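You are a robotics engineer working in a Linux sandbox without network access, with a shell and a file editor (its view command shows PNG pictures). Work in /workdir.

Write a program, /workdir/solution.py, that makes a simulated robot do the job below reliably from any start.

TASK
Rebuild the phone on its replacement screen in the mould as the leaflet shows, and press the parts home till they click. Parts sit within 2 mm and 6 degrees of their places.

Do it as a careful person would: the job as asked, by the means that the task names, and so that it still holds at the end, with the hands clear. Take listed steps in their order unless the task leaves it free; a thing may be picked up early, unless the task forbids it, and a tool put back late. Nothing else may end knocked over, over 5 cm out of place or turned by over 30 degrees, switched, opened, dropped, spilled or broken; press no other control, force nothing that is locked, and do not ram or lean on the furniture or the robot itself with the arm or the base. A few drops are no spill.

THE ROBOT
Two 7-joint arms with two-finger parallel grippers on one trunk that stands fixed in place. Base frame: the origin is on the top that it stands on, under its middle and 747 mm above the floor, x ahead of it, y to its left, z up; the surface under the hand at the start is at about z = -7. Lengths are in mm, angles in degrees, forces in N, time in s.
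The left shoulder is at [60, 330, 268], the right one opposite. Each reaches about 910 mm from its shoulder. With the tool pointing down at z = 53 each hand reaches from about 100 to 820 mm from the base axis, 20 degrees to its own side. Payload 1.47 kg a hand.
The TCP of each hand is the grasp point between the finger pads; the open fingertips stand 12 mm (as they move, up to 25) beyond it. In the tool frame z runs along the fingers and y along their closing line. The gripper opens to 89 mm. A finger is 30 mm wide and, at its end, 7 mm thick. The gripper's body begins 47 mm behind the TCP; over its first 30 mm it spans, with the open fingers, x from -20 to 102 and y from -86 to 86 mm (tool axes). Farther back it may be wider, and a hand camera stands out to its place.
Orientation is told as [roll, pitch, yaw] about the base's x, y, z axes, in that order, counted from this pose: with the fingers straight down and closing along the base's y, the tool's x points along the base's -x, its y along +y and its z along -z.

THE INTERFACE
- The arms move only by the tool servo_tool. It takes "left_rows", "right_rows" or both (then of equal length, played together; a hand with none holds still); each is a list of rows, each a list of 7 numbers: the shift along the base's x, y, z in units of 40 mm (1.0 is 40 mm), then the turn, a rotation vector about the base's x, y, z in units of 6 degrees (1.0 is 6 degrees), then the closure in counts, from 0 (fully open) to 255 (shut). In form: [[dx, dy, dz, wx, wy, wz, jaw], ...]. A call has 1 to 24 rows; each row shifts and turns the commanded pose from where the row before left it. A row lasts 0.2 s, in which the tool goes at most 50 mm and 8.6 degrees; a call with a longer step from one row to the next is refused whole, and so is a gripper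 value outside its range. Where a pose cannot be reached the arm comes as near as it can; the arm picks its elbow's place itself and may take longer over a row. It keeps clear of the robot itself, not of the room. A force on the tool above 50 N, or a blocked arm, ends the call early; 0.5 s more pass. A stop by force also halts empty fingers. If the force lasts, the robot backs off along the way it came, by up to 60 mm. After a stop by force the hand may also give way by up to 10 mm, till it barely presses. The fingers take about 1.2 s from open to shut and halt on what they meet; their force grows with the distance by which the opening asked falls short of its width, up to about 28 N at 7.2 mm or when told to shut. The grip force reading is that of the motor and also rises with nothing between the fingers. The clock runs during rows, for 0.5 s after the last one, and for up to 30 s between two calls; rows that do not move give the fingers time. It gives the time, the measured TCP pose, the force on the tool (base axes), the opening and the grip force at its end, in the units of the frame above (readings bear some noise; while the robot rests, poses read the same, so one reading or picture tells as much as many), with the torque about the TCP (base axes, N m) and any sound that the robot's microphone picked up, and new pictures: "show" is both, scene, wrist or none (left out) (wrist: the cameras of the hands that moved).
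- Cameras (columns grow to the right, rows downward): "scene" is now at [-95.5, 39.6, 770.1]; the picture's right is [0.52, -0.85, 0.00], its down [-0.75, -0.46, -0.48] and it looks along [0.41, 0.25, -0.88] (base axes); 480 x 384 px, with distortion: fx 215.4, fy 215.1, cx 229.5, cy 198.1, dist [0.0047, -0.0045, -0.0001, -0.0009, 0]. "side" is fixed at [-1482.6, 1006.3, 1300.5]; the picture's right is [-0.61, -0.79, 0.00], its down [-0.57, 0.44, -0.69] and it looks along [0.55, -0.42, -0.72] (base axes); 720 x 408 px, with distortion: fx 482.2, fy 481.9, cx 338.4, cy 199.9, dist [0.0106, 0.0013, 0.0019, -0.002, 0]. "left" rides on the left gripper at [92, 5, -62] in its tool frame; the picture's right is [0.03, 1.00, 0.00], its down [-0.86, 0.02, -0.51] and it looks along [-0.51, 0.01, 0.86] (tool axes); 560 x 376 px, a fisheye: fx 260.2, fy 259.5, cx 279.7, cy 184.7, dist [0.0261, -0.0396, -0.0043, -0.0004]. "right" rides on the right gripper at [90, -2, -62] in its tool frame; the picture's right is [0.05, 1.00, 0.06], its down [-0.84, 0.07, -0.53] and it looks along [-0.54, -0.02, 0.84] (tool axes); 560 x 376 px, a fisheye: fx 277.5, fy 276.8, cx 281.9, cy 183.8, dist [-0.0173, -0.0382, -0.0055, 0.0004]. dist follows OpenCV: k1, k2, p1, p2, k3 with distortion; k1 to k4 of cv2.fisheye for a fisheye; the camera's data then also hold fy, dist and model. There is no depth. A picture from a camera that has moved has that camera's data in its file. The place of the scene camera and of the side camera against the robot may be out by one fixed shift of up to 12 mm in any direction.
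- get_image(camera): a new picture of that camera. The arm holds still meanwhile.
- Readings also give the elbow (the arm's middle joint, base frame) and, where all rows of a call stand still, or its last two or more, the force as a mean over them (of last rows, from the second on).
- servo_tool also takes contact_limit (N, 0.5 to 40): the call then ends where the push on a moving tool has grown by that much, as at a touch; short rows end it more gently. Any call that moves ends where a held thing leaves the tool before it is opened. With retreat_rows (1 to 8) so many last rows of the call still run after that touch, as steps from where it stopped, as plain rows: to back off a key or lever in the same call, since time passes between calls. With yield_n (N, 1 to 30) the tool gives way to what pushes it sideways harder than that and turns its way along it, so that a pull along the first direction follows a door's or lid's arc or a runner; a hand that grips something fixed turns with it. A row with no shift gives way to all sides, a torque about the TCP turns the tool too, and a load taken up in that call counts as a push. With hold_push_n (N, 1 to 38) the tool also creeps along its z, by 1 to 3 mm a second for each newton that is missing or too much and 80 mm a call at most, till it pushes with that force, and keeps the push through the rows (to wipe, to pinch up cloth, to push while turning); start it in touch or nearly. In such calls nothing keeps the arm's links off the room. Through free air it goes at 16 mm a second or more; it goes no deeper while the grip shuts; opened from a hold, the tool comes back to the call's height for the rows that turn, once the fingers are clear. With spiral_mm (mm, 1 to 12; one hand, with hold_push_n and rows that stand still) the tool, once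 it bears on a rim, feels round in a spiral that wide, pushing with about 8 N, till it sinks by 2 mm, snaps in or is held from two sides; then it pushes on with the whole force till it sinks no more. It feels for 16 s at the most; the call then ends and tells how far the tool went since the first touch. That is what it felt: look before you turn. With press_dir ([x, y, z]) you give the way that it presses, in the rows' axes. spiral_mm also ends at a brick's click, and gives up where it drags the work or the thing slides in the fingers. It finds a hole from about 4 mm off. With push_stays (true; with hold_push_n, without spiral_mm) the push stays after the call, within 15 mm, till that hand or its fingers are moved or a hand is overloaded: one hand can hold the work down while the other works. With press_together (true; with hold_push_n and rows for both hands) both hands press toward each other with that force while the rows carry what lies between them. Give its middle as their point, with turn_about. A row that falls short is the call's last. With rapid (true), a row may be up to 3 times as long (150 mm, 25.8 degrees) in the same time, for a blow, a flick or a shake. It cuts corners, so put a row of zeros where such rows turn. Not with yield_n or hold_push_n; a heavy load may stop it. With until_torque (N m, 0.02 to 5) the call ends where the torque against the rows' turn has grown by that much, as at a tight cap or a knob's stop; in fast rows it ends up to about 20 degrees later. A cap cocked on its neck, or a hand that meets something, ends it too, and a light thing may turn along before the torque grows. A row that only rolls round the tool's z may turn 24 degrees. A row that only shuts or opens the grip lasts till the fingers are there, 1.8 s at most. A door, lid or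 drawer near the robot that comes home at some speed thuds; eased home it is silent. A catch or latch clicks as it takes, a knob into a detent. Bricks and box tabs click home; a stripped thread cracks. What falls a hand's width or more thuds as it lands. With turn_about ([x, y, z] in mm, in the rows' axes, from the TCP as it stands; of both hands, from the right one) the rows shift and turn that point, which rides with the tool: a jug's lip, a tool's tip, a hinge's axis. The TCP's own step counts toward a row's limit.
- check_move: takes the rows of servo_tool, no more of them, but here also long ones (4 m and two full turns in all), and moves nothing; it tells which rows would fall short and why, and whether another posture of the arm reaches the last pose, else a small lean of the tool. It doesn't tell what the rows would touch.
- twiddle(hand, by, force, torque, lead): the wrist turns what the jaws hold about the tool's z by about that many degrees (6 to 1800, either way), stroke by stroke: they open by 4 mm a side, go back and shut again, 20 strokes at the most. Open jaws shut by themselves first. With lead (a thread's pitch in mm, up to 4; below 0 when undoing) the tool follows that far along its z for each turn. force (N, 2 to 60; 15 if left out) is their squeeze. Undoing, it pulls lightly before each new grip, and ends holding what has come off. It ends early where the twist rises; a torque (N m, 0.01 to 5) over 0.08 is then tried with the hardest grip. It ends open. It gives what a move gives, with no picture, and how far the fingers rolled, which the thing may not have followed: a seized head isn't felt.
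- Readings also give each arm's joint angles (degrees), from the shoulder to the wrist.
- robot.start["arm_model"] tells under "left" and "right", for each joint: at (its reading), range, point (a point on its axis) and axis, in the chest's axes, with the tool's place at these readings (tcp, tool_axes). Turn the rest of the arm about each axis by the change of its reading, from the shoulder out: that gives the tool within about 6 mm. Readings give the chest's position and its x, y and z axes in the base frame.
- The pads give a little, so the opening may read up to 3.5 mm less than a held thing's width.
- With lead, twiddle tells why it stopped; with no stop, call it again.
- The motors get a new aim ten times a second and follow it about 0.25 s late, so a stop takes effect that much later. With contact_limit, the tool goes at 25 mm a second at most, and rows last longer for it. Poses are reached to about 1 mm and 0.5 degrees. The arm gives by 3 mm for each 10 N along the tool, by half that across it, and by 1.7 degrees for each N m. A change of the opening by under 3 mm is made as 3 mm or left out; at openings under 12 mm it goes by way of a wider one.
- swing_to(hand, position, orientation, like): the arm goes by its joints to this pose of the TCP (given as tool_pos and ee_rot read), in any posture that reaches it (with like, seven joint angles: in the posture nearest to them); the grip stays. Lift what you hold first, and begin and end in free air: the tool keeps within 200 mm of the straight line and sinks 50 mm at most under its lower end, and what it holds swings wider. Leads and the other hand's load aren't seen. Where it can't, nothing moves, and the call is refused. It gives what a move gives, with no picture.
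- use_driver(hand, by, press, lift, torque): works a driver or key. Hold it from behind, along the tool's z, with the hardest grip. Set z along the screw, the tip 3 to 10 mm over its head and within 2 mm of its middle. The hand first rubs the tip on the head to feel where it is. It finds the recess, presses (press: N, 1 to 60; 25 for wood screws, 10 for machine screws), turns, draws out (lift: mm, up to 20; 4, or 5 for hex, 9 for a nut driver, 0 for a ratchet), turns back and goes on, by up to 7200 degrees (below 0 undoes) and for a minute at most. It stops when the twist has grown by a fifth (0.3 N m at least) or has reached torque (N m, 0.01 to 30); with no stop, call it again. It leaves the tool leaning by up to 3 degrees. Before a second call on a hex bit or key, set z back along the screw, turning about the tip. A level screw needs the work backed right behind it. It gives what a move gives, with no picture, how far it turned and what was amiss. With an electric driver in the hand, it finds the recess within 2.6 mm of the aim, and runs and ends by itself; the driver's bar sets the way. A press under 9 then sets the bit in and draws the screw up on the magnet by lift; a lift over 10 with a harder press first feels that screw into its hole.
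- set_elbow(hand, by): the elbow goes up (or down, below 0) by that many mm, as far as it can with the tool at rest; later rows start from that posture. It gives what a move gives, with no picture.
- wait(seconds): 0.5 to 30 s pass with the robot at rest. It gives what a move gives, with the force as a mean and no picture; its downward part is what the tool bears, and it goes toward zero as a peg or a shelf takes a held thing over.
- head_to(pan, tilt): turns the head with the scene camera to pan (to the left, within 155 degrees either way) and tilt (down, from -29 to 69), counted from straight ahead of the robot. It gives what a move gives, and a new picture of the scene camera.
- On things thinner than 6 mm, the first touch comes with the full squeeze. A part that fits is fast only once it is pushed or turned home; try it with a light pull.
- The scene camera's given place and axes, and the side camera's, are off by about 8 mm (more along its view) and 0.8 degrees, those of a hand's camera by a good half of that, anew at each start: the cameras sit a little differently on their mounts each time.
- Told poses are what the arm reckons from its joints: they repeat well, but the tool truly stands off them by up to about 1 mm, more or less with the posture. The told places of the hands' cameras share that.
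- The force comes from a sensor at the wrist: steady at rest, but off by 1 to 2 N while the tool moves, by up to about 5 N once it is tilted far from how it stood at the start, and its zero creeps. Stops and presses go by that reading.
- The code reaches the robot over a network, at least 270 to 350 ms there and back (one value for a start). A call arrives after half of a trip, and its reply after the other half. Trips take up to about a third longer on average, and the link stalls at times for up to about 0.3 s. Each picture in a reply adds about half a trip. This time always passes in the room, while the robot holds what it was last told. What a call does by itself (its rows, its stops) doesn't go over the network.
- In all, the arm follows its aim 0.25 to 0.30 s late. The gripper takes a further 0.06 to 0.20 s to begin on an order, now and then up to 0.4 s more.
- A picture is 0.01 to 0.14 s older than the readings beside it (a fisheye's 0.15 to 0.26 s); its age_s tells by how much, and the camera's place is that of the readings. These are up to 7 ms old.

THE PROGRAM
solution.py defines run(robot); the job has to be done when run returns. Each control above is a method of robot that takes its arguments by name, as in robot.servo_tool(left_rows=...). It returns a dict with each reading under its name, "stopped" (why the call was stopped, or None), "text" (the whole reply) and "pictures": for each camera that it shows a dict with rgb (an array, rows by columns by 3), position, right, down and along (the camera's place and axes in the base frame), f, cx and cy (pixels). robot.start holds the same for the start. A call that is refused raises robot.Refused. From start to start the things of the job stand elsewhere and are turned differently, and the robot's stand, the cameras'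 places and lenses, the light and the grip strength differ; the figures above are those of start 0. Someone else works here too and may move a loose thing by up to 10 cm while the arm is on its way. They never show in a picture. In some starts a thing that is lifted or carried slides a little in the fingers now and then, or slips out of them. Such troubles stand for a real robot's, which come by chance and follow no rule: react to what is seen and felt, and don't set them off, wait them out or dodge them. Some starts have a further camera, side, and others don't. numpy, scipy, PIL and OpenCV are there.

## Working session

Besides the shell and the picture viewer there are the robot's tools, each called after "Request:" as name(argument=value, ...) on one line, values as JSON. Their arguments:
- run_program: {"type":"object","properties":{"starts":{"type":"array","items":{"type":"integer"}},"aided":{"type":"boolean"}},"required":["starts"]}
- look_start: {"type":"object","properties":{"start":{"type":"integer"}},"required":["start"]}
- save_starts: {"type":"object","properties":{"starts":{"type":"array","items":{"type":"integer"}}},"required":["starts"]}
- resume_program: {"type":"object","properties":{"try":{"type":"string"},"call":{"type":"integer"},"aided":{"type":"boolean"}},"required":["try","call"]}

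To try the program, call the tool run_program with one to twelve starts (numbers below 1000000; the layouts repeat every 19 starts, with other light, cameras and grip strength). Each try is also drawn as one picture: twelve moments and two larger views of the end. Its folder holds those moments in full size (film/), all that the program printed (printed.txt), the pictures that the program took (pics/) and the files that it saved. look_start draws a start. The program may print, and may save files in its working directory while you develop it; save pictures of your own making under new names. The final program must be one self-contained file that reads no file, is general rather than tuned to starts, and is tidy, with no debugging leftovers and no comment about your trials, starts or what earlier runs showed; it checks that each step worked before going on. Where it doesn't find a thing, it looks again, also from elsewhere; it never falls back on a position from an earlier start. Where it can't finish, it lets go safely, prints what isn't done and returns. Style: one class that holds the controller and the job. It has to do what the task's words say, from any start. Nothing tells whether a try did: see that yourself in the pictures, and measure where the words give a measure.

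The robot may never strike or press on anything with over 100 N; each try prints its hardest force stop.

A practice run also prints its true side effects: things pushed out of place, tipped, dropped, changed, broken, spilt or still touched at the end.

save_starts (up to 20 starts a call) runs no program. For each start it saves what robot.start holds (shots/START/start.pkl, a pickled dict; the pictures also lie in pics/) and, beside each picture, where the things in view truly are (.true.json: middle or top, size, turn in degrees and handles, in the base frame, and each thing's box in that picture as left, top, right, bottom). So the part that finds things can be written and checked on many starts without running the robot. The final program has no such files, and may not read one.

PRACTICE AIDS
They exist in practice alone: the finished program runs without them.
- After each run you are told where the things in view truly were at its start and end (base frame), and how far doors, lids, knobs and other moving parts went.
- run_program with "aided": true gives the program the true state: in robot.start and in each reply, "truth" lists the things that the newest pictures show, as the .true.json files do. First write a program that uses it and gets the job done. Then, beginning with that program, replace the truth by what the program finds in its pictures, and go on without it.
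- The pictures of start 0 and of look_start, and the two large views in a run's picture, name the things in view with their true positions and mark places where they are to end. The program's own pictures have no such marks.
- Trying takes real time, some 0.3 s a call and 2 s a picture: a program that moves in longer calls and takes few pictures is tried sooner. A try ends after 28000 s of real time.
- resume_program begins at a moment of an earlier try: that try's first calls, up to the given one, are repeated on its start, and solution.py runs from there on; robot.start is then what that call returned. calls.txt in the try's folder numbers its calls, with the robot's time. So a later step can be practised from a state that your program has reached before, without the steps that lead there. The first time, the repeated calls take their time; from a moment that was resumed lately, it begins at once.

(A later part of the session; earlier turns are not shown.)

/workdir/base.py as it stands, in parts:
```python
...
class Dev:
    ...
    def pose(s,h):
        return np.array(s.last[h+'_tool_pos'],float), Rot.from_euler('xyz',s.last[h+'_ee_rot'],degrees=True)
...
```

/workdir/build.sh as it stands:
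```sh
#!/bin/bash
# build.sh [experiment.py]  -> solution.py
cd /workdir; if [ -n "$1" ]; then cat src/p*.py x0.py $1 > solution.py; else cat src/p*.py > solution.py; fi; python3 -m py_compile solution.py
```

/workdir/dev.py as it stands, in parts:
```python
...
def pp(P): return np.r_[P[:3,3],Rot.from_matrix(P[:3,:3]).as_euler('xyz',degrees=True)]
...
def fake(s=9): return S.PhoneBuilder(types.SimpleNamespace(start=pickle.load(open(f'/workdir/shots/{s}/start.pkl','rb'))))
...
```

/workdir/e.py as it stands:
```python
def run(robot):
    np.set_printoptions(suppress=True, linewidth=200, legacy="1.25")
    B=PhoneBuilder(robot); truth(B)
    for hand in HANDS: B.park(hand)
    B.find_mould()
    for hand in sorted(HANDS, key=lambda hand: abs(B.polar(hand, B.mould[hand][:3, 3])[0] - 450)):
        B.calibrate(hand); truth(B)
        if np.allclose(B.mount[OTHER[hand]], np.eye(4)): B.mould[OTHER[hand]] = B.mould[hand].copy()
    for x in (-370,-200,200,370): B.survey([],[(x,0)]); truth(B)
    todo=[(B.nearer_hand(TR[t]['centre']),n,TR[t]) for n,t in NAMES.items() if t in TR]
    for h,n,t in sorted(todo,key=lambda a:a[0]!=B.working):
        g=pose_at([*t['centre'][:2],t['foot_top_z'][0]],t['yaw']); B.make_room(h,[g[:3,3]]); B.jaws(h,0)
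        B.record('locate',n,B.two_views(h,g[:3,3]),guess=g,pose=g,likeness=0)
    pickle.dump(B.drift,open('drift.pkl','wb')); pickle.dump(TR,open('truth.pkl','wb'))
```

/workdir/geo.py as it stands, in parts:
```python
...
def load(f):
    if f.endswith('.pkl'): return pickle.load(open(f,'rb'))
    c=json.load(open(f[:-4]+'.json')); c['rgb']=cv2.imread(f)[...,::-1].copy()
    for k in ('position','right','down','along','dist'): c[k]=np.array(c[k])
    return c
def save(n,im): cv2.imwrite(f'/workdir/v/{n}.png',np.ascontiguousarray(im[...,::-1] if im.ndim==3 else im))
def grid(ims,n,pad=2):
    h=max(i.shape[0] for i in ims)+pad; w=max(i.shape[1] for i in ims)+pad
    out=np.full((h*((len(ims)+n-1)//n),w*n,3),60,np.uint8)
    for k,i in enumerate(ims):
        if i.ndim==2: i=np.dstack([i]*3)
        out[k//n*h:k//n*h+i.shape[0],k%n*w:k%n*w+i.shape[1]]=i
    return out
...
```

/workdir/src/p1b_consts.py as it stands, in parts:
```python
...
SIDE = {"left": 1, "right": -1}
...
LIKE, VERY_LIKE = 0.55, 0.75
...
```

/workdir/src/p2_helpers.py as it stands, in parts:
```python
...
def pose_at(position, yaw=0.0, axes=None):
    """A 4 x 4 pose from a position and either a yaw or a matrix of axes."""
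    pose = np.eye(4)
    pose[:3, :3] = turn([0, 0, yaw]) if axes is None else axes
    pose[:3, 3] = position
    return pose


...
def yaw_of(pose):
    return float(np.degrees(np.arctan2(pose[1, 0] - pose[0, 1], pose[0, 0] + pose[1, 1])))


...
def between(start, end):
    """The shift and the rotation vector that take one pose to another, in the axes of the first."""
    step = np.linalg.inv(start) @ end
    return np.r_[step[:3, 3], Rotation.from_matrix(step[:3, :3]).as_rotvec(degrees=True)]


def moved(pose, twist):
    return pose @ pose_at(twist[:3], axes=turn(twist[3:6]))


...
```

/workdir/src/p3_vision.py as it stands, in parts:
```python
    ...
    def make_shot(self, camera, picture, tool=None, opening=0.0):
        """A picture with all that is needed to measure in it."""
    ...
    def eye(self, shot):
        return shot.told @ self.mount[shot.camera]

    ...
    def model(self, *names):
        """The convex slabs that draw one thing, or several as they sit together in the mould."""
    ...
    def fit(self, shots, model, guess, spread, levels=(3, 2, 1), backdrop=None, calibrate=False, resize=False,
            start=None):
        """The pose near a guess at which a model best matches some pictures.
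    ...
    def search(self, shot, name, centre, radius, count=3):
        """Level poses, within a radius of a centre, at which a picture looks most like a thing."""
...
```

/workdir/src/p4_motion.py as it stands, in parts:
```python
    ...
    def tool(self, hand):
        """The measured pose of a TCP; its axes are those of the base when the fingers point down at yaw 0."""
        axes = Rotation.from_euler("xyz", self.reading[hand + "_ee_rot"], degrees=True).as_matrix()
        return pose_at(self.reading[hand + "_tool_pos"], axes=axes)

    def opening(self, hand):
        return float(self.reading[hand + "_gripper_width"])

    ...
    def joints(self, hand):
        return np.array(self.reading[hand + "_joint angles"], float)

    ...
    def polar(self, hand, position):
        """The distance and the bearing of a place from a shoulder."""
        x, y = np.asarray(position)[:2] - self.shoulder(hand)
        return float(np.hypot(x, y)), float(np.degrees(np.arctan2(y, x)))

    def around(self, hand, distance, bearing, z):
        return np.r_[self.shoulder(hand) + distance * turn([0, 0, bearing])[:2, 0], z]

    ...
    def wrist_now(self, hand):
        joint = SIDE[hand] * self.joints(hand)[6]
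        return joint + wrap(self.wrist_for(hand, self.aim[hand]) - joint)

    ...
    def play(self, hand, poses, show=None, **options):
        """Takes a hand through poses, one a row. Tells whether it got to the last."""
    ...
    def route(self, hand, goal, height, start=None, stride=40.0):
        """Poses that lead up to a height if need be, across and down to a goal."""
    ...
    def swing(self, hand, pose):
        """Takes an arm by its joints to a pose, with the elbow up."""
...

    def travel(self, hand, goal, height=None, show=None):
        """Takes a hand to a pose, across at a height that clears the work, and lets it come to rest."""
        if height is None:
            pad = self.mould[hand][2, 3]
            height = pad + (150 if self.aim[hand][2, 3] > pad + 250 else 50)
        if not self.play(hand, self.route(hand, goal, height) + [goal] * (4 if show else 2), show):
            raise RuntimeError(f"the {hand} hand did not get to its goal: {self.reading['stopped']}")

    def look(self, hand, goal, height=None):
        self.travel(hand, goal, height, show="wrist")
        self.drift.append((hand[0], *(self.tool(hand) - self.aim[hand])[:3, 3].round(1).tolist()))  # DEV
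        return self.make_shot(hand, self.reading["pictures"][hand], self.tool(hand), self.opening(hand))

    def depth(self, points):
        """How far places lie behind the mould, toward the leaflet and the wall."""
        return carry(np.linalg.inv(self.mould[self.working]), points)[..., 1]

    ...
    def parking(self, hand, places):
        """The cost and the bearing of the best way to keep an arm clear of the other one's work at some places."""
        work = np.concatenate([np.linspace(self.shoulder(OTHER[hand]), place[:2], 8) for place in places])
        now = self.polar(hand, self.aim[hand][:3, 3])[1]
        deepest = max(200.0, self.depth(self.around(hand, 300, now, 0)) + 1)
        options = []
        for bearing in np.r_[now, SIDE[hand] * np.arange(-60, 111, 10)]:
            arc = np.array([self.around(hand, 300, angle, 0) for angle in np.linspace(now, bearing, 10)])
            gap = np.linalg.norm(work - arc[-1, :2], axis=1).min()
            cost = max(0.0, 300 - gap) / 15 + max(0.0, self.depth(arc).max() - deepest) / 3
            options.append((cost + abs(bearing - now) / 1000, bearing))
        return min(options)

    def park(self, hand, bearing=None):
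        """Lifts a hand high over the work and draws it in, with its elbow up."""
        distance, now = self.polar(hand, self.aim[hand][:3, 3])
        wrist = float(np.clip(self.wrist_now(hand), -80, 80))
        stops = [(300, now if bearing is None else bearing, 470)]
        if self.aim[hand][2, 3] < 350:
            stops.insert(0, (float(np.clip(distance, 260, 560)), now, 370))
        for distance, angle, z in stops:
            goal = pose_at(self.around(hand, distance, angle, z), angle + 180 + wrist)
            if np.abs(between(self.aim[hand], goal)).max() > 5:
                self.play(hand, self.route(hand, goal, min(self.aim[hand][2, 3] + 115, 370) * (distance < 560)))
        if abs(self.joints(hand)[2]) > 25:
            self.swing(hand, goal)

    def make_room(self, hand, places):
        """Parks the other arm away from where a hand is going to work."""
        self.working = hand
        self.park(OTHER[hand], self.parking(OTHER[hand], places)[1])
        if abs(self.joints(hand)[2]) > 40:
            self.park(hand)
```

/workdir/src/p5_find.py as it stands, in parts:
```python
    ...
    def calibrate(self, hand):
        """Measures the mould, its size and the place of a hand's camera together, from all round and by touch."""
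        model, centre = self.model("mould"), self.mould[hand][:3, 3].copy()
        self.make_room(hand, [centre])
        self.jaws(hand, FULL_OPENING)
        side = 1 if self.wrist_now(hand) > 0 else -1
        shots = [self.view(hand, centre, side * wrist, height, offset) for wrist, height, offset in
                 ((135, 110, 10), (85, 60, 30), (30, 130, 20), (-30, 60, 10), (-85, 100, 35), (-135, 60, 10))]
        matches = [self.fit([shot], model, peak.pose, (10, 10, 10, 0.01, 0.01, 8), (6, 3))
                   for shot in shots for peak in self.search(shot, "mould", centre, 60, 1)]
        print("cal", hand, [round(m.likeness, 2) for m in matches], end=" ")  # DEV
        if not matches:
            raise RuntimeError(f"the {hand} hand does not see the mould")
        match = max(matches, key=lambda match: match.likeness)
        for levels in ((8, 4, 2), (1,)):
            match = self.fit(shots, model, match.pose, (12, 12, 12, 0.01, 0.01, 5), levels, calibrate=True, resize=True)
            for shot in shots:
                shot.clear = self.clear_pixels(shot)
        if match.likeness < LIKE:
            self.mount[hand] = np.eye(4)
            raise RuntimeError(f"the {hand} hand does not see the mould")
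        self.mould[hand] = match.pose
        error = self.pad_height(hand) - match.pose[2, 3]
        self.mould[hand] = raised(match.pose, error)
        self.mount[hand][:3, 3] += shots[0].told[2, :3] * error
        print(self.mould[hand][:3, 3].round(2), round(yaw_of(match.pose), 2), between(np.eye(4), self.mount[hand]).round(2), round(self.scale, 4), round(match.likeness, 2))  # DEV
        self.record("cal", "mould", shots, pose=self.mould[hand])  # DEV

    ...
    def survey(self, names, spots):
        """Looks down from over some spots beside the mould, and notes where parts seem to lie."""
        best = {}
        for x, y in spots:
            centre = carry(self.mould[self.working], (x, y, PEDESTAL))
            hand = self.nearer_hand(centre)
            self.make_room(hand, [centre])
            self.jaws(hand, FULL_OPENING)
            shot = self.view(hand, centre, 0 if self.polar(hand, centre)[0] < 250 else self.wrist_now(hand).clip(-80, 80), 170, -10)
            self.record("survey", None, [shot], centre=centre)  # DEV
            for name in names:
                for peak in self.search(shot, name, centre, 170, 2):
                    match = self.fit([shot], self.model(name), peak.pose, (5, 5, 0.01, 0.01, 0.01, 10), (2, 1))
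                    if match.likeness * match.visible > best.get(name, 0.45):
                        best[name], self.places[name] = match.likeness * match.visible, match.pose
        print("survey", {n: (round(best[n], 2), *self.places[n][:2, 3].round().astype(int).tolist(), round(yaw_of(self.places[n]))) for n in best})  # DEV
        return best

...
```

Request:
run_program(starts=[3,8,10,18,5,1], aided=true)

```text
start 3: the program crashed; ended at 84 s after 24 calls; force stops 0; side effects: none; picture: runs/029_start3/film.png
truly, at the start (base frame, mm): replacement screen middle [144.0, -64.0, 12.0], turned 135.0 degrees; small earpiece middle [428.0, 350.0, 13.0], turned -137.0 degrees; coin motor middle [439.0, 237.0, 13.0], turned 48.0 degrees; middle frame middle [81.0, -135.0, 13.0], turned 140.0 degrees; green main board middle [503.0, 304.0, 13.0], turned -148.0 degrees; square camera middle [388.0, 313.0, 14.0], turned 47.0 degrees; blue socket board middle [517.0, 433.0, 13.0], turned 41.0 degrees; black loudspeaker middle [471.0, 389.0, 13.0], turned 65.0 degrees; flat battery middle [571.0, 358.0, 14.0], turned 21.0 degrees; steel shield middle [470.0, 269.0, 13.0], turned -161.0 degrees; blue rear cover middle [213.0, 10.0, 10.0], turned 140.0 degrees; leaflet middle [582.0, 71.0, 122.0], turned -137.0 degrees; component rest middle [483.0, 340.0, 4.0], turned -137.0 degrees
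truly, at the end (base frame, mm): replacement screen middle [144.0, -64.0, 12.0], turned 135.0 degrees; small earpiece middle [428.0, 350.0, 13.0], turned -137.0 degrees; coin motor middle [439.0, 237.0, 13.0], turned 48.0 degrees; middle frame middle [81.0, -135.0, 13.0], turned 140.0 degrees; green main board middle [503.0, 304.0, 13.0], turned -148.0 degrees; square camera middle [388.0, 313.0, 14.0], turned 47.0 degrees; blue socket board middle [517.0, 433.0, 13.0], turned 41.0 degrees; black loudspeaker middle [471.0, 389.0, 13.0], turned 65.0 degrees; flat battery middle [571.0, 358.0, 14.0], turned 21.0 degrees; steel shield middle [470.0, 269.0, 13.0], turned -161.0 degrees; blue rear cover middle [213.0, 10.0, 10.0], turned 140.0 degrees; component rest middle [483.0, 340.0, 4.0], turned -137.0 degrees; leaflet middle [582.0, 71.0, 122.0], turned -137.0 degrees; shell rest middle [147.0, -60.0, 4.0], turned -133.0 degrees
scene [300. 174.  15.] -131 0.89
cal right [0.89, 0.89, 0.92, 0.9, 0.89, 0.84] [294.22 175.56  19.06] -130.37 [ 3.66  1.37 -8.79  0.26  0.13 -0.09] 1.0278 0.81
cal left [0.91, 0.89, 0.9, 0.88, 0.89, 0.9] Traceback (most recent call last):
  File "<frozen runpy>", line 203, in _run_module_as_main
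  File "<frozen runpy>", line 88, in _run_code
  File "solution.py", line 1288, in run
    B.calibrate(hand); truth(B)
    ~~~~~~~~~~~^^^^^^
  File "solution.py", line 827, in calibrate
    raise RuntimeError(f"the {hand} hand does not see the mould")
RuntimeError: the left hand does not see the mould

start 8: the program crashed; ended at 59 s after 19 calls; force stops 0; side effects: none; picture: runs/029_start8/film.png
truly, at the start (base frame, mm): replacement screen middle [223.0, 601.0, 16.0], turned -1.0 degrees; small earpiece middle [144.0, 4.0, 16.0], turned 75.0 degrees; coin motor middle [144.0, -54.0, 16.0], turned 76.0 degrees; middle frame middle [220.0, 517.0, 17.0], turned -23.0 degrees; green main board middle [236.0, 28.0, 15.0], turned -103.0 degrees; square camera middle [239.0, -63.0, 17.0], turned -77.0 degrees; blue socket board middle [143.0, 126.0, 15.0], turned -74.0 degrees; black loudspeaker middle [144.0, 62.0, 16.0], turned 81.0 degrees; flat battery middle [241.0, 113.0, 16.0], turned 114.0 degrees; steel shield middle [239.0, -16.0, 15.0], turned 100.0 degrees; blue rear cover middle [231.0, 686.0, 14.0], turned 179.0 degrees; leaflet middle [464.0, 173.0, 142.0], turned -100.0 degrees; component rest middle [190.0, 37.0, 7.0], turned -89.0 degrees; shell rest middle [227.0, 603.0, 7.0], turned -93.0 degrees
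truly, at the end (base frame, mm): replacement screen middle [223.0, 601.0, 16.0], turned -1.0 degrees; middle frame middle [220.0, 517.0, 17.0], turned -23.0 degrees; green main board middle [236.0, 28.0, 15.0], turned -103.0 degrees; square camera middle [239.0, -63.0, 17.0], turned -77.0 degrees; blue socket board middle [143.0, 126.0, 15.0], turned -74.0 degrees; black loudspeaker middle [144.0, 62.0, 16.0], turned 81.0 degrees; flat battery middle [241.0, 113.0, 16.0], turned 114.0 degrees; steel shield middle [239.0, -16.0, 15.0], turned 100.0 degrees; blue rear cover middle [231.0, 686.0, 14.0], turned 179.0 degrees; leaflet middle [464.0, 173.0, 142.0], turned -100.0 degrees; component rest middle [190.0, 37.0, 7.0], turned -89.0 degrees; shell rest middle [227.0, 603.0, 7.0], turned -93.0 degrees
scene [208. 303.  15.] -92 0.89
cal right [0.47, 0.89, 0.88, 0.14, 0.81, 0.8] [196.7  282.44  19.87] -91.73 [ 1.24  1.39 -6.28 -0.11  0.2   0.09] 0.9701 0.75
     | 56.6 right hand out of reach, approached as far as the arm can: row 1 (row 1: the arm would meet the other arm; short by 4.0 mm and 0.0 degrees)
     | 57.9 right hand out of reach, approached as far as the arm can: row 1 (row 1: the arm would meet the other arm; short by 19.0 mm and 0.0 degrees)
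     | 59.0 left hand out of reach, approached as far as the arm can: row 1 (row 1: the arm would meet the other arm; short by 22.0 mm and 1.0 degrees)
Traceback (most recent call last):
  File "solution.py", line 1288, in run
    B.calibrate(hand); truth(B)
    ~~~~~~~~~~~^^^^^^
  File "solution.py", line 813, in calibrate
    shots = [self.view(hand, centre, side * wrist, height, offset) for wrist, height, offset in
             ~~~~~~~~~^^^^^^^^^^^^^^^^^^^^^^^^^^^^^^^^^^^^^^^^^^^^
  File "solution.py", line 781, in view
    return self.look(hand, pose_at(position, yaw))
           ~~~~~~~~~^^^^^^^^^^^^^^^^^^^^^^^^^^^^^^
  File "solution.py", line 711, in look
    self.travel(hand, goal, height, show="wrist")
    ~~~~~~~~~~~^^^^^^^^^^^^^^^^^^^^^^^^^^^^^^^^^^
  File "solution.py", line 708, in travel
    raise RuntimeError(f"the {hand} hand did not get to its goal: {self.reading['stopped']}")
RuntimeError: the left hand did not get to its goal: None

start 10: the program ran to its end; ended at 280 s after 81 calls; force stops 0; side effects: none; picture: runs/029_start10/film.png
truly, at the start (base frame, mm): replacement screen middle [220.0, 240.0, 14.0], turned -22.0 degrees; small earpiece middle [192.0, -340.0, 15.0], turned -108.0 degrees; coin motor middle [255.0, -438.0, 15.0], turned 72.0 degrees; middle frame middle [211.0, 145.0, 15.0], turned -11.0 degrees; green main board middle [289.0, -331.0, 14.0], turned 94.0 degrees; square camera middle [173.0, -400.0, 16.0], turned -102.0 degrees; blue socket board middle [214.0, -276.0, 14.0], turned -104.0 degrees; black loudspeaker middle [232.0, -215.0, 14.0], turned 63.0 degrees; flat battery middle [314.0, -249.0, 15.0], turned 62.0 degrees; steel shield middle [270.0, -391.0, 14.0], turned 71.0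 degrees; blue rear cover middle [226.0, 329.0, 12.0], turned 176.0 degrees; leaflet middle [506.0, -44.0, 139.0], turned -90.0 degrees; component rest middle [246.0, -321.0, 5.0], turned -108.0 degrees; shell rest middle [221.0, 235.0, 5.0], turned -94.0 degrees; battery carton middle [587.0, 363.0, 93.0], turned -82.0 degrees; battery carton middle [586.0, 373.0, 55.0], turned -88.0 degrees
truly, at the end (base frame, mm): replacement screen middle [220.0, 240.0, 14.0], turned -22.0 degrees; middle frame middle [211.0, 145.0, 15.0], turned -11.0 degrees; green main board middle [289.0, -331.0, 14.0], turned 94.0 degrees; blue socket board middle [214.0, -276.0, 14.0], turned -104.0 degrees; black loudspeaker middle [232.0, -215.0, 14.0], turned 63.0 degrees; flat battery middle [314.0, -249.0, 15.0], turned 62.0 degrees; steel shield middle [270.0, -391.0, 14.0], turned 71.0 degrees; blue rear cover middle [226.0, 329.0, 12.0], turned 176.0 degrees; shell rest middle [221.0, 235.0, 5.0], turned -94.0 degrees; battery carton middle [587.0, 363.0, 93.0], turned -82.0 degrees; battery carton middle [586.0, 373.0, 55.0], turned -88.0 degrees; battery carton middle [587.0, 363.0, 17.0], turned -81.0 degrees; leaflet middle [506.0, -44.0, 139.0], turned -90.0 degrees
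scene [286. -31.  15.] -89 0.89
cal left [0.89, 0.85, 0.87, 0.85, 0.88, 0.89] [278.18 -51.05  18.55] -89.87 [ 4.74  2.09 11.56  0.19  0.05 -0.2 ] 0.9826 0.79
cal right [0.88, 0.88, 0.89, 0.85, 0.87, 0.84] [279.   -50.62  18.82] -89.69 [  2.72   4.19 -10.31  -0.56  -0.22  -0.42] 0.9875 0.82
survey {}
survey {}
survey {}
survey {}

start 18: the program ran to its end; ended at 286 s after 83 calls; force stops 0; side effects: none; picture: runs/029_start18/film.png
truly, at the start (base frame, mm): replacement screen middle [210.0, -246.0, 16.0], turned -161.0 degrees; small earpiece middle [268.0, 327.0, 16.0], turned 99.0 degrees; coin motor middle [259.0, 387.0, 16.0], turned 89.0 degrees; middle frame middle [200.0, -142.0, 16.0], turned 0.0 degrees; green main board middle [179.0, 289.0, 16.0], turned 100.0 degrees; square camera middle [163.0, 386.0, 17.0], turned 102.0 degrees; blue socket board middle [278.0, 258.0, 16.0], turned -99.0 degrees; black loudspeaker middle [288.0, 194.0, 16.0], turned -73.0 degrees; flat battery middle [193.0, 198.0, 17.0], turned 96.0 degrees; steel shield middle [172.0, 329.0, 16.0], turned -72.0 degrees; blue rear cover middle [230.0, -348.0, 13.0], turned 3.0 degrees; leaflet middle [538.0, -45.0, 123.0], turned -94.0 degrees; shell rest middle [215.0, -245.0, 7.0], turned 97.0 degrees; battery carton middle [578.0, 453.0, 95.0], turned -53.0 degrees; battery carton middle [573.0, 461.0, 56.0], turned -59.0 degrees
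truly, at the end (base frame, mm): replacement screen middle [210.0, -246.0, 16.0], turned -161.0 degrees; small earpiece middle [268.0, 327.0, 16.0], turned 99.0 degrees; coin motor middle [259.0, 387.0, 16.0], turned 89.0 degrees; middle frame middle [200.0, -142.0, 16.0], turned 0.0 degrees; green main board middle [179.0, 289.0, 16.0], turned 100.0 degrees; square camera middle [163.0, 386.0, 17.0], turned 102.0 degrees; blue socket board middle [278.0, 258.0, 16.0], turned -99.0 degrees; black loudspeaker middle [288.0, 194.0, 16.0], turned -73.0 degrees; flat battery middle [193.0, 198.0, 17.0], turned 96.0 degrees; steel shield middle [172.0, 329.0, 16.0], turned -72.0 degrees; blue rear cover middle [230.0, -348.0, 13.0], turned 3.0 degrees; component rest middle [228.0, 285.0, 7.0], turned 99.0 degrees; battery carton middle [573.0, 461.0, 56.0], turned -59.0 degrees; battery carton middle [578.0, 453.0, 95.0], turned -53.0 degrees; battery carton middle [578.0, 453.0, 18.0], turned -52.0 degrees
scene [266.  22.  15.] -86 0.91
cal right [0.91, 0.91, 0.9, 0.86, 0.88, 0.88] [280.26  12.96  20.69] -86.24 [ 0.62  4.43  1.89  0.08  0.18 -0.09] 1.0072 0.82
cal left [0.88, 0.87, 0.89, 0.86, 0.89, 0.86] [280.04  12.93  20.71] -85.95 [ 3.68  3.55 -2.09 -0.08  0.06 -0.16] 1.0139 0.81
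survey {}
survey {}
survey {}
survey {}

start 5: the program ran to its end; ended at 290 s after 84 calls; force stops 0; side effects: none; picture: runs/029_start5/film.png
truly, at the start (base frame, mm): replacement screen middle [309.0, 432.0, 8.0], turned -177.0 degrees; middle frame middle [318.0, 529.0, 9.0], turned 6.0 degrees; green main board middle [261.0, -50.0, 8.0], turned -112.0 degrees; square camera middle [224.0, -151.0, 10.0], turned 70.0 degrees; blue socket board middle [214.0, 83.0, 8.0], turned 59.0 degrees; black loudspeaker middle [187.0, 23.0, 9.0], turned -116.0 degrees; flat battery middle [298.0, 45.0, 9.0], turned 58.0 degrees; steel shield middle [243.0, -102.0, 8.0], turned -84.0 degrees; blue rear cover middle [315.0, 612.0, 6.0], turned -178.0 degrees; leaflet middle [623.0, 277.0, 116.0], turned -93.0 degrees; component rest middle [220.0, -26.0, 0.0], turned -112.0 degrees; shell rest middle [315.0, 526.0, 0.0], turned -94.0 degrees
truly, at the end (base frame, mm): replacement screen middle [309.0, 432.0, 8.0], turned -177.0 degrees; middle frame middle [318.0, 529.0, 9.0], turned 6.0 degrees; green main board middle [261.0, -50.0, 8.0], turned -112.0 degrees; blue socket board middle [214.0, 83.0, 8.0], turned 59.0 degrees; black loudspeaker middle [187.0, 23.0, 9.0], turned -116.0 degrees; flat battery middle [298.0, 45.0, 9.0], turned 58.0 degrees; steel shield middle [243.0, -102.0, 8.0], turned -84.0 degrees; blue rear cover middle [315.0, 612.0, 6.0], turned -178.0 degrees; shell rest middle [315.0, 526.0, 0.0], turned -94.0 degrees; battery carton middle [655.0, 681.0, 49.0], turned -65.0 degrees; battery carton middle [659.0, 673.0, 86.0], turned -59.0 degrees; battery carton middle [659.0, 673.0, 12.0], turned -58.0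 degrees; leaflet middle [623.0, 277.0, 116.0], turned -93.0 degrees
scene [324. 270.  15.] -93 0.9
cal left [0.86, 0.83, 0.86, 0.85, 0.84, 0.83] [324.95 266.27  14.07] -93.61 [-2.33  4.91  5.84 -0.18  0.14  0.24] 0.9904 0.79
cal right [0.86, 0.85, 0.86, 0.86, 0.84, 0.8] [324.74 266.02  13.76] -93.32 [-1.71 -0.53  4.26 -0.21  0.19 -0.38] 0.9915 0.79
survey {}
survey {}
survey {}
survey {}

start 1: the program crashed; ended at 35 s after 10 calls; force stops 0; side effects: none; picture: runs/029_start1/film.png
truly, at the start (base frame, mm): replacement screen middle [155.0, 113.0, 8.0], turned 47.0 degrees; small earpiece middle [358.0, -386.0, 7.0], turned -53.0 degrees; coin motor middle [387.0, -443.0, 8.0], turned -78.0 degrees; middle frame middle [197.0, 28.0, 9.0], turned 29.0 degrees; green main board middle [426.0, -315.0, 7.0], turned -48.0 degrees; square camera middle [476.0, -417.0, 8.0], turned -56.0 degrees; blue socket board middle [297.0, -265.0, 7.0], turned -62.0 degrees; black loudspeaker middle [328.0, -322.0, 7.0], turned 113.0 degrees; flat battery middle [385.0, -226.0, 8.0], turned 135.0 degrees; steel shield middle [449.0, -370.0, 7.0], turned 107.0 degrees; blue rear cover middle [102.0, 182.0, 6.0], turned -153.0 degrees; leaflet middle [519.0, -27.0, 117.0], turned -49.0 degrees; component rest middle [382.0, -332.0, -1.0], turned -63.0 degrees; shell rest middle [150.0, 109.0, -1.0], turned -58.0 degrees
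truly, at the end (base frame, mm): replacement screen middle [155.0, 113.0, 8.0], turned 47.0 degrees; middle frame middle [197.0, 28.0, 9.0], turned 29.0 degrees; green main board middle [426.0, -315.0, 7.0], turned -48.0 degrees; square camera middle [476.0, -417.0, 8.0], turned -56.0 degrees; blue socket board middle [297.0, -265.0, 7.0], turned -62.0 degrees; black loudspeaker middle [328.0, -322.0, 7.0], turned 113.0 degrees; flat battery middle [385.0, -226.0, 8.0], turned 135.0 degrees; steel shield middle [449.0, -370.0, 7.0], turned 107.0 degrees; blue rear cover middle [102.0, 182.0, 6.0], turned -153.0 degrees; shell rest middle [150.0, 109.0, -1.0], turned -58.0 degrees; leaflet middle [519.0, -27.0, 117.0], turned -49.0 degrees; component rest middle [382.0, -332.0, -1.0], turned -63.0 degrees
scene [264. -92.  15.] -51 0.84
cal left [0.88, 0.2, 0.86, 0.84, 0.87, 0.15] Traceback (most recent call last):
  File "<frozen runpy>", line 203, in _run_module_as_main
  File "<frozen runpy>", line 88, in _run_code
  File "solution.py", line 1288, in run
    B.calibrate(hand); truth(B)
    ~~~~~~~~~~~^^^^^^
  File "solution.py", line 827, in calibrate
    raise RuntimeError(f"the {hand} hand does not see the mould")
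RuntimeError: the left hand does not see the mould
```

```bash
cd /workdir; ls -ld --time-style=full-iso runs/029*; python3 - <<'E'
import pickle,numpy as np
for s in (10,18):
    D=pickle.load(open(f'/workdir/runs/029_start{s}/drift.pkl','rb'))
    for h in 'lr':
        a=np.array([d[1:] for d in D if d[0]==h]); print(s,h,len(a),a.mean(0).round(2),a.std(0).round(2),np.abs(a).max(0))
E
```

```text
drwxr-xr-x 4 agent agent 4096 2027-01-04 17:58:38.722548380 +0000 runs/029_start1
drwxr-xr-x 4 agent agent 4096 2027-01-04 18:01:31.294555659 +0000 runs/029_start10
drwxr-xr-x 4 agent agent 4096 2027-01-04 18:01:55.558556682 +0000 runs/029_start18
drwxr-xr-x 4 agent agent 4096 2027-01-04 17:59:17.542550017 +0000 runs/029_start3
drwxr-xr-x 4 agent agent 4096 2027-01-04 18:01:55.218556668 +0000 runs/029_start5
drwxr-xr-x 4 agent agent 4096 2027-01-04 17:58:53.206548991 +0000 runs/029_start8
10 l 14 [-0.64  0.41  0.36] [0.48 0.69 0.21] [1.1 1.6 0.7]
10 r 24 [ 0.42  0.45 -0.37] [0.58 0.56 0.48] [1.7 1.7 1.1]
18 l 24 [-0.07  0.46  0.03] [0.37 0.57 0.5 ] [0.7 1.2 1.1]
18 r 14 [-0.27  0.22  0.31] [0.52 0.4  0.32] [1.3 0.8 0.8]
```

```bash
cd /workdir && python3 - <<'E'
import pickle,numpy as np
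for s,h in ((10,'r'),(18,'l')):
    D=pickle.load(open(f'/workdir/runs/029_start{s}/drift.pkl','rb'))
    print(np.array([d[1:] for d in D if d[0]==h]).T.tolist())
E
cat > t8.py <<'E'
from dev import *
ims=[]
for run,h in (('029_start3','left'),('029_start1','left')):
    B=fake(3); fs=sorted(glob.glob(f'runs/{run}/pics/*_{h}.png'))[-6:]; sh=[]
    for f in fs:
        p=load(f); sh.append(B.make_shot(h,p)); ims.append(cv2.resize(p['rgb'],None,fx=.7,fy=.7))
    c=np.array([294,175,19.]) if '3' in run[-1] else np.array([264,-92,15.])
    for s in sh:
        pk=B.search(s,'mould',c,60,2); m=B.fit([s],B.model('mould'),pk[0].pose,(10,10,10,.01,.01,8),(6,3)); print([round(p.score,2) for p in pk],pp(m.pose),round(m.likeness,2))
save('a',grid(ims[6:],3))
E
python3 t8.py
```

```text
[[0.3, 0.1, 0.0, -0.0, 0.2, 0.1, -1.0, -0.1, 0.0, 0.8, -0.3, 0.2, 0.4, 0.2, 0.4, 0.7, 0.5, 0.6, 0.6, 0.9, 0.8, 1.3, 1.7, 1.6], [-0.2, -0.4, 0.1, 0.9, 0.3, 0.5, -0.0, -0.2, -0.2, 0.6, 0.6, 0.3, 0.2, 0.1, -0.0, 0.3, -0.1, 1.0, 1.7, 1.5, 1.3, 0.7, 1.0, 0.8], [-0.1, 0.4, 0.7, 0.3, 0.1, 0.3, -0.6, -0.4, 0.0, -0.9, -0.1, -1.1, -0.6, -0.8, -0.5, -1.1, -0.9, -0.3, -0.4, -0.6, -0.5, -0.2, -0.5, -1.0]]
[[0.4, -0.5, 0.2, -0.7, -0.3, 0.3, 0.2, 0.3, 0.2, 0.6, 0.3, 0.3, -0.7, -0.3, -0.2, 0.2, -0.0, -0.6, -0.0, -0.0, -0.7, -0.2, -0.2, -0.2], [0.8, 0.3, 0.6, 0.6, 1.2, 1.1, 0.0, -0.7, -0.4, -0.7, -0.4, 0.5, -0.1, 0.5, 0.0, 1.2, 0.8, 1.2, 0.7, 0.9, 0.7, 0.6, 0.8, 0.8], [0.2, 0.8, 1.1, 1.0, 0.2, 0.2, -0.2, -0.2, 0.2, 0.5, 0.4, 0.3, -0.3, 0.1, 0.1, -0.2, -0.2, 0.0, -0.3, -0.7, -0.5, -0.2, -0.6, -1.0]]
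[0.79] [ 287.04  184.02   25.12   -0.     -0.   -129.88] 0.91
[0.68] [ 295.45  186.     23.77   -0.     -0.   -130.05] 0.88
[0.78] [ 303.63  181.24   25.73   -0.     -0.   -130.27] 0.9
[0.71] [ 303.36  169.82   24.09   -0.     -0.   -130.18] 0.88
[0.64] [ 295.15  165.61   24.51    0.     -0.   -130.15] 0.89
[0.73] [ 286.36  168.79   23.65    0.     -0.   -129.81] 0.89
[0.62] [267.6  -89.51   2.18  -0.    -0.   -49.55] 0.88
[0.53] [259.47 -85.96  14.17  -0.     0.   -45.73] 0.21
[0.57] [259.08 -75.84   0.5    0.    -0.   -49.31] 0.86
[0.49] [258.85 -88.96   8.23  -0.    -0.   128.34] 0.19
[0.55] [249.3  -89.52   0.9    0.    -0.   -50.22] 0.87
[0.54] [264.2  -91.52  14.59   0.    -0.   129.48] 0.14
```

```bash
cd /workdir
python3 - <<'E'
p='/workdir/src/p4_motion.py'; s=open(p).read()
old=s[s.index("    def travel("):s.index("    def depth(")]
s=s.replace(old,'''    def travel(self, hand, goal, show=None):
        """Takes an empty hand over the work to a pose and lets it come to rest. Tells whether it got there."""
        pad = self.mould[hand][2, 3]
        height = pad + (150 if self.aim[hand][2, 3] > pad + 250 else 47)
        arrived = self.play(hand, self.route(hand, goal, height) + [goal] * (4 if show else 2), show)
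        if self.reading["stopped"]:
            raise RuntimeError(f"the {hand} hand was stopped: {self.reading['stopped']}")
        self.drift.append((hand[0], *(self.tool(hand) - self.aim[hand])[:3, 3].round(1).tolist()))  # DEV
        self.trim(hand)
        return arrived

    def trim(self, hand):
        """Draws the reckoned aim toward the pose of a hand at rest in free air, as sums of rows drift."""
        self.aim[hand] = moved(self.aim[hand], between(self.aim[hand], self.tool(hand)) / 2)

    def shot(self, hand):
        return self.make_shot(hand, self.reading["pictures"][hand], self.tool(hand), self.opening(hand))

    def look(self, hand, goal):
        """A picture from a pose, or from as near to it as the arm gets."""
        if not self.travel(hand, goal, show="wrist"):
            self.play(hand, [self.aim[hand]] * 4, show="wrist")
        return self.shot(hand)

''')
old=s[s.index("        distance, now = self.polar(hand, self.aim[hand][:3, 3])\n        wrist"):s.index("    def make_room(")]
s=s.replace(old,'''        now = SIDE[hand] * max(SIDE[hand] * self.polar(hand, self.aim[hand][:3, 3])[1], -60)
        wrist = float(np.clip(self.wrist_now(hand), -80, 80))
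        stops = [(now, 370)] * int(self.aim[hand][2, 3] < 350) + [(now if bearing is None else bearing, 470)]
        for angle, z in stops:
            goal = pose_at(self.around(hand, 300, angle, z), angle + 180 + wrist)
            if np.abs(between(self.aim[hand], goal)).max() > 5:
                self.play(hand, self.route(hand, goal, min(self.aim[hand][2, 3] + 40, 370)))
        if abs(self.joints(hand)[2]) > 35:
            self.swing(hand, goal)

''')
s=s.replace("if abs(self.joints(hand)[2]) > 40:","if abs(self.joints(hand)[2]) > 55:")
s=s.replace("np.r_[now, SIDE[hand] * np.arange(-60, 111, 10)]","SIDE[hand] * np.arange(-60, 111, 10)")
open(p,'w').write(s)

p='/workdir/src/p5_find.py'; s=open(p).read()
old=s[s.index("        if not matches:\n            raise RuntimeError(f\"the {hand} hand does not see"):s.index("            for shot in shots:\n                shot.clear")]
s=s.replace(old,'''        sightings = [(shot.told[:3, :3], match.pose) for shot, match in matches if match.likeness > LIKE]
        if len(sightings) < 2:
            raise RuntimeError(f"the {hand} hand does not see the mould")
        table = np.vstack([np.c_[np.eye(3), -axes] for axes, _ in sightings] + [0.1 * np.eye(3, 6, 3)])
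        places = np.concatenate([pose[:3, 3] for _, pose in sightings] + [np.zeros(3)])
        centre, shift = np.linalg.lstsq(table, places, rcond=None)[0].reshape(2, 3)
        self.mount[hand] = pose_at(shift)
        match = SimpleNamespace(pose=pose_at(centre, yaw_of(sum(pose for _, pose in sightings))))
        for levels in ((6, 4, 2), (1,)):
            match = self.fit(shots, model, match.pose, (12, 12, 12, 0.01, 0.01, 5), levels, calibrate=True, resize=True)
''')
s=s.replace('''        matches = [self.fit([shot], model, peak.pose, (10, 10, 10, 0.01, 0.01, 8), (6, 3))
''','''        self.mount[hand] = np.eye(4)
        matches = [(shot, self.fit([shot], model, peak.pose, (10, 10, 10, 0.01, 0.01, 8), (6, 3)))
''')
s=s.replace("[round(m.likeness, 2) for m in matches], end","[round(m.likeness, 2) for _, m in matches], end")
s=s.replace('''            self.mount[hand] = np.eye(4)
            raise''','''            raise''')
open(p,'w').write(s)
p='/workdir/src/p6_job.py'; s=open(p).read()
s=s.replace('''return self.make_shot(hand, self.reading["pictures"][hand], self.tool(hand), self.opening(hand))''','''self.trim(hand)
        return self.shot(hand)''')
open(p,'w').write(s)
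E
sed -i 's/        print("survey", {n/        if names: print("survey", {n/' src/p5_find.py; ./build.sh e.py
```

```text
(no output)
```

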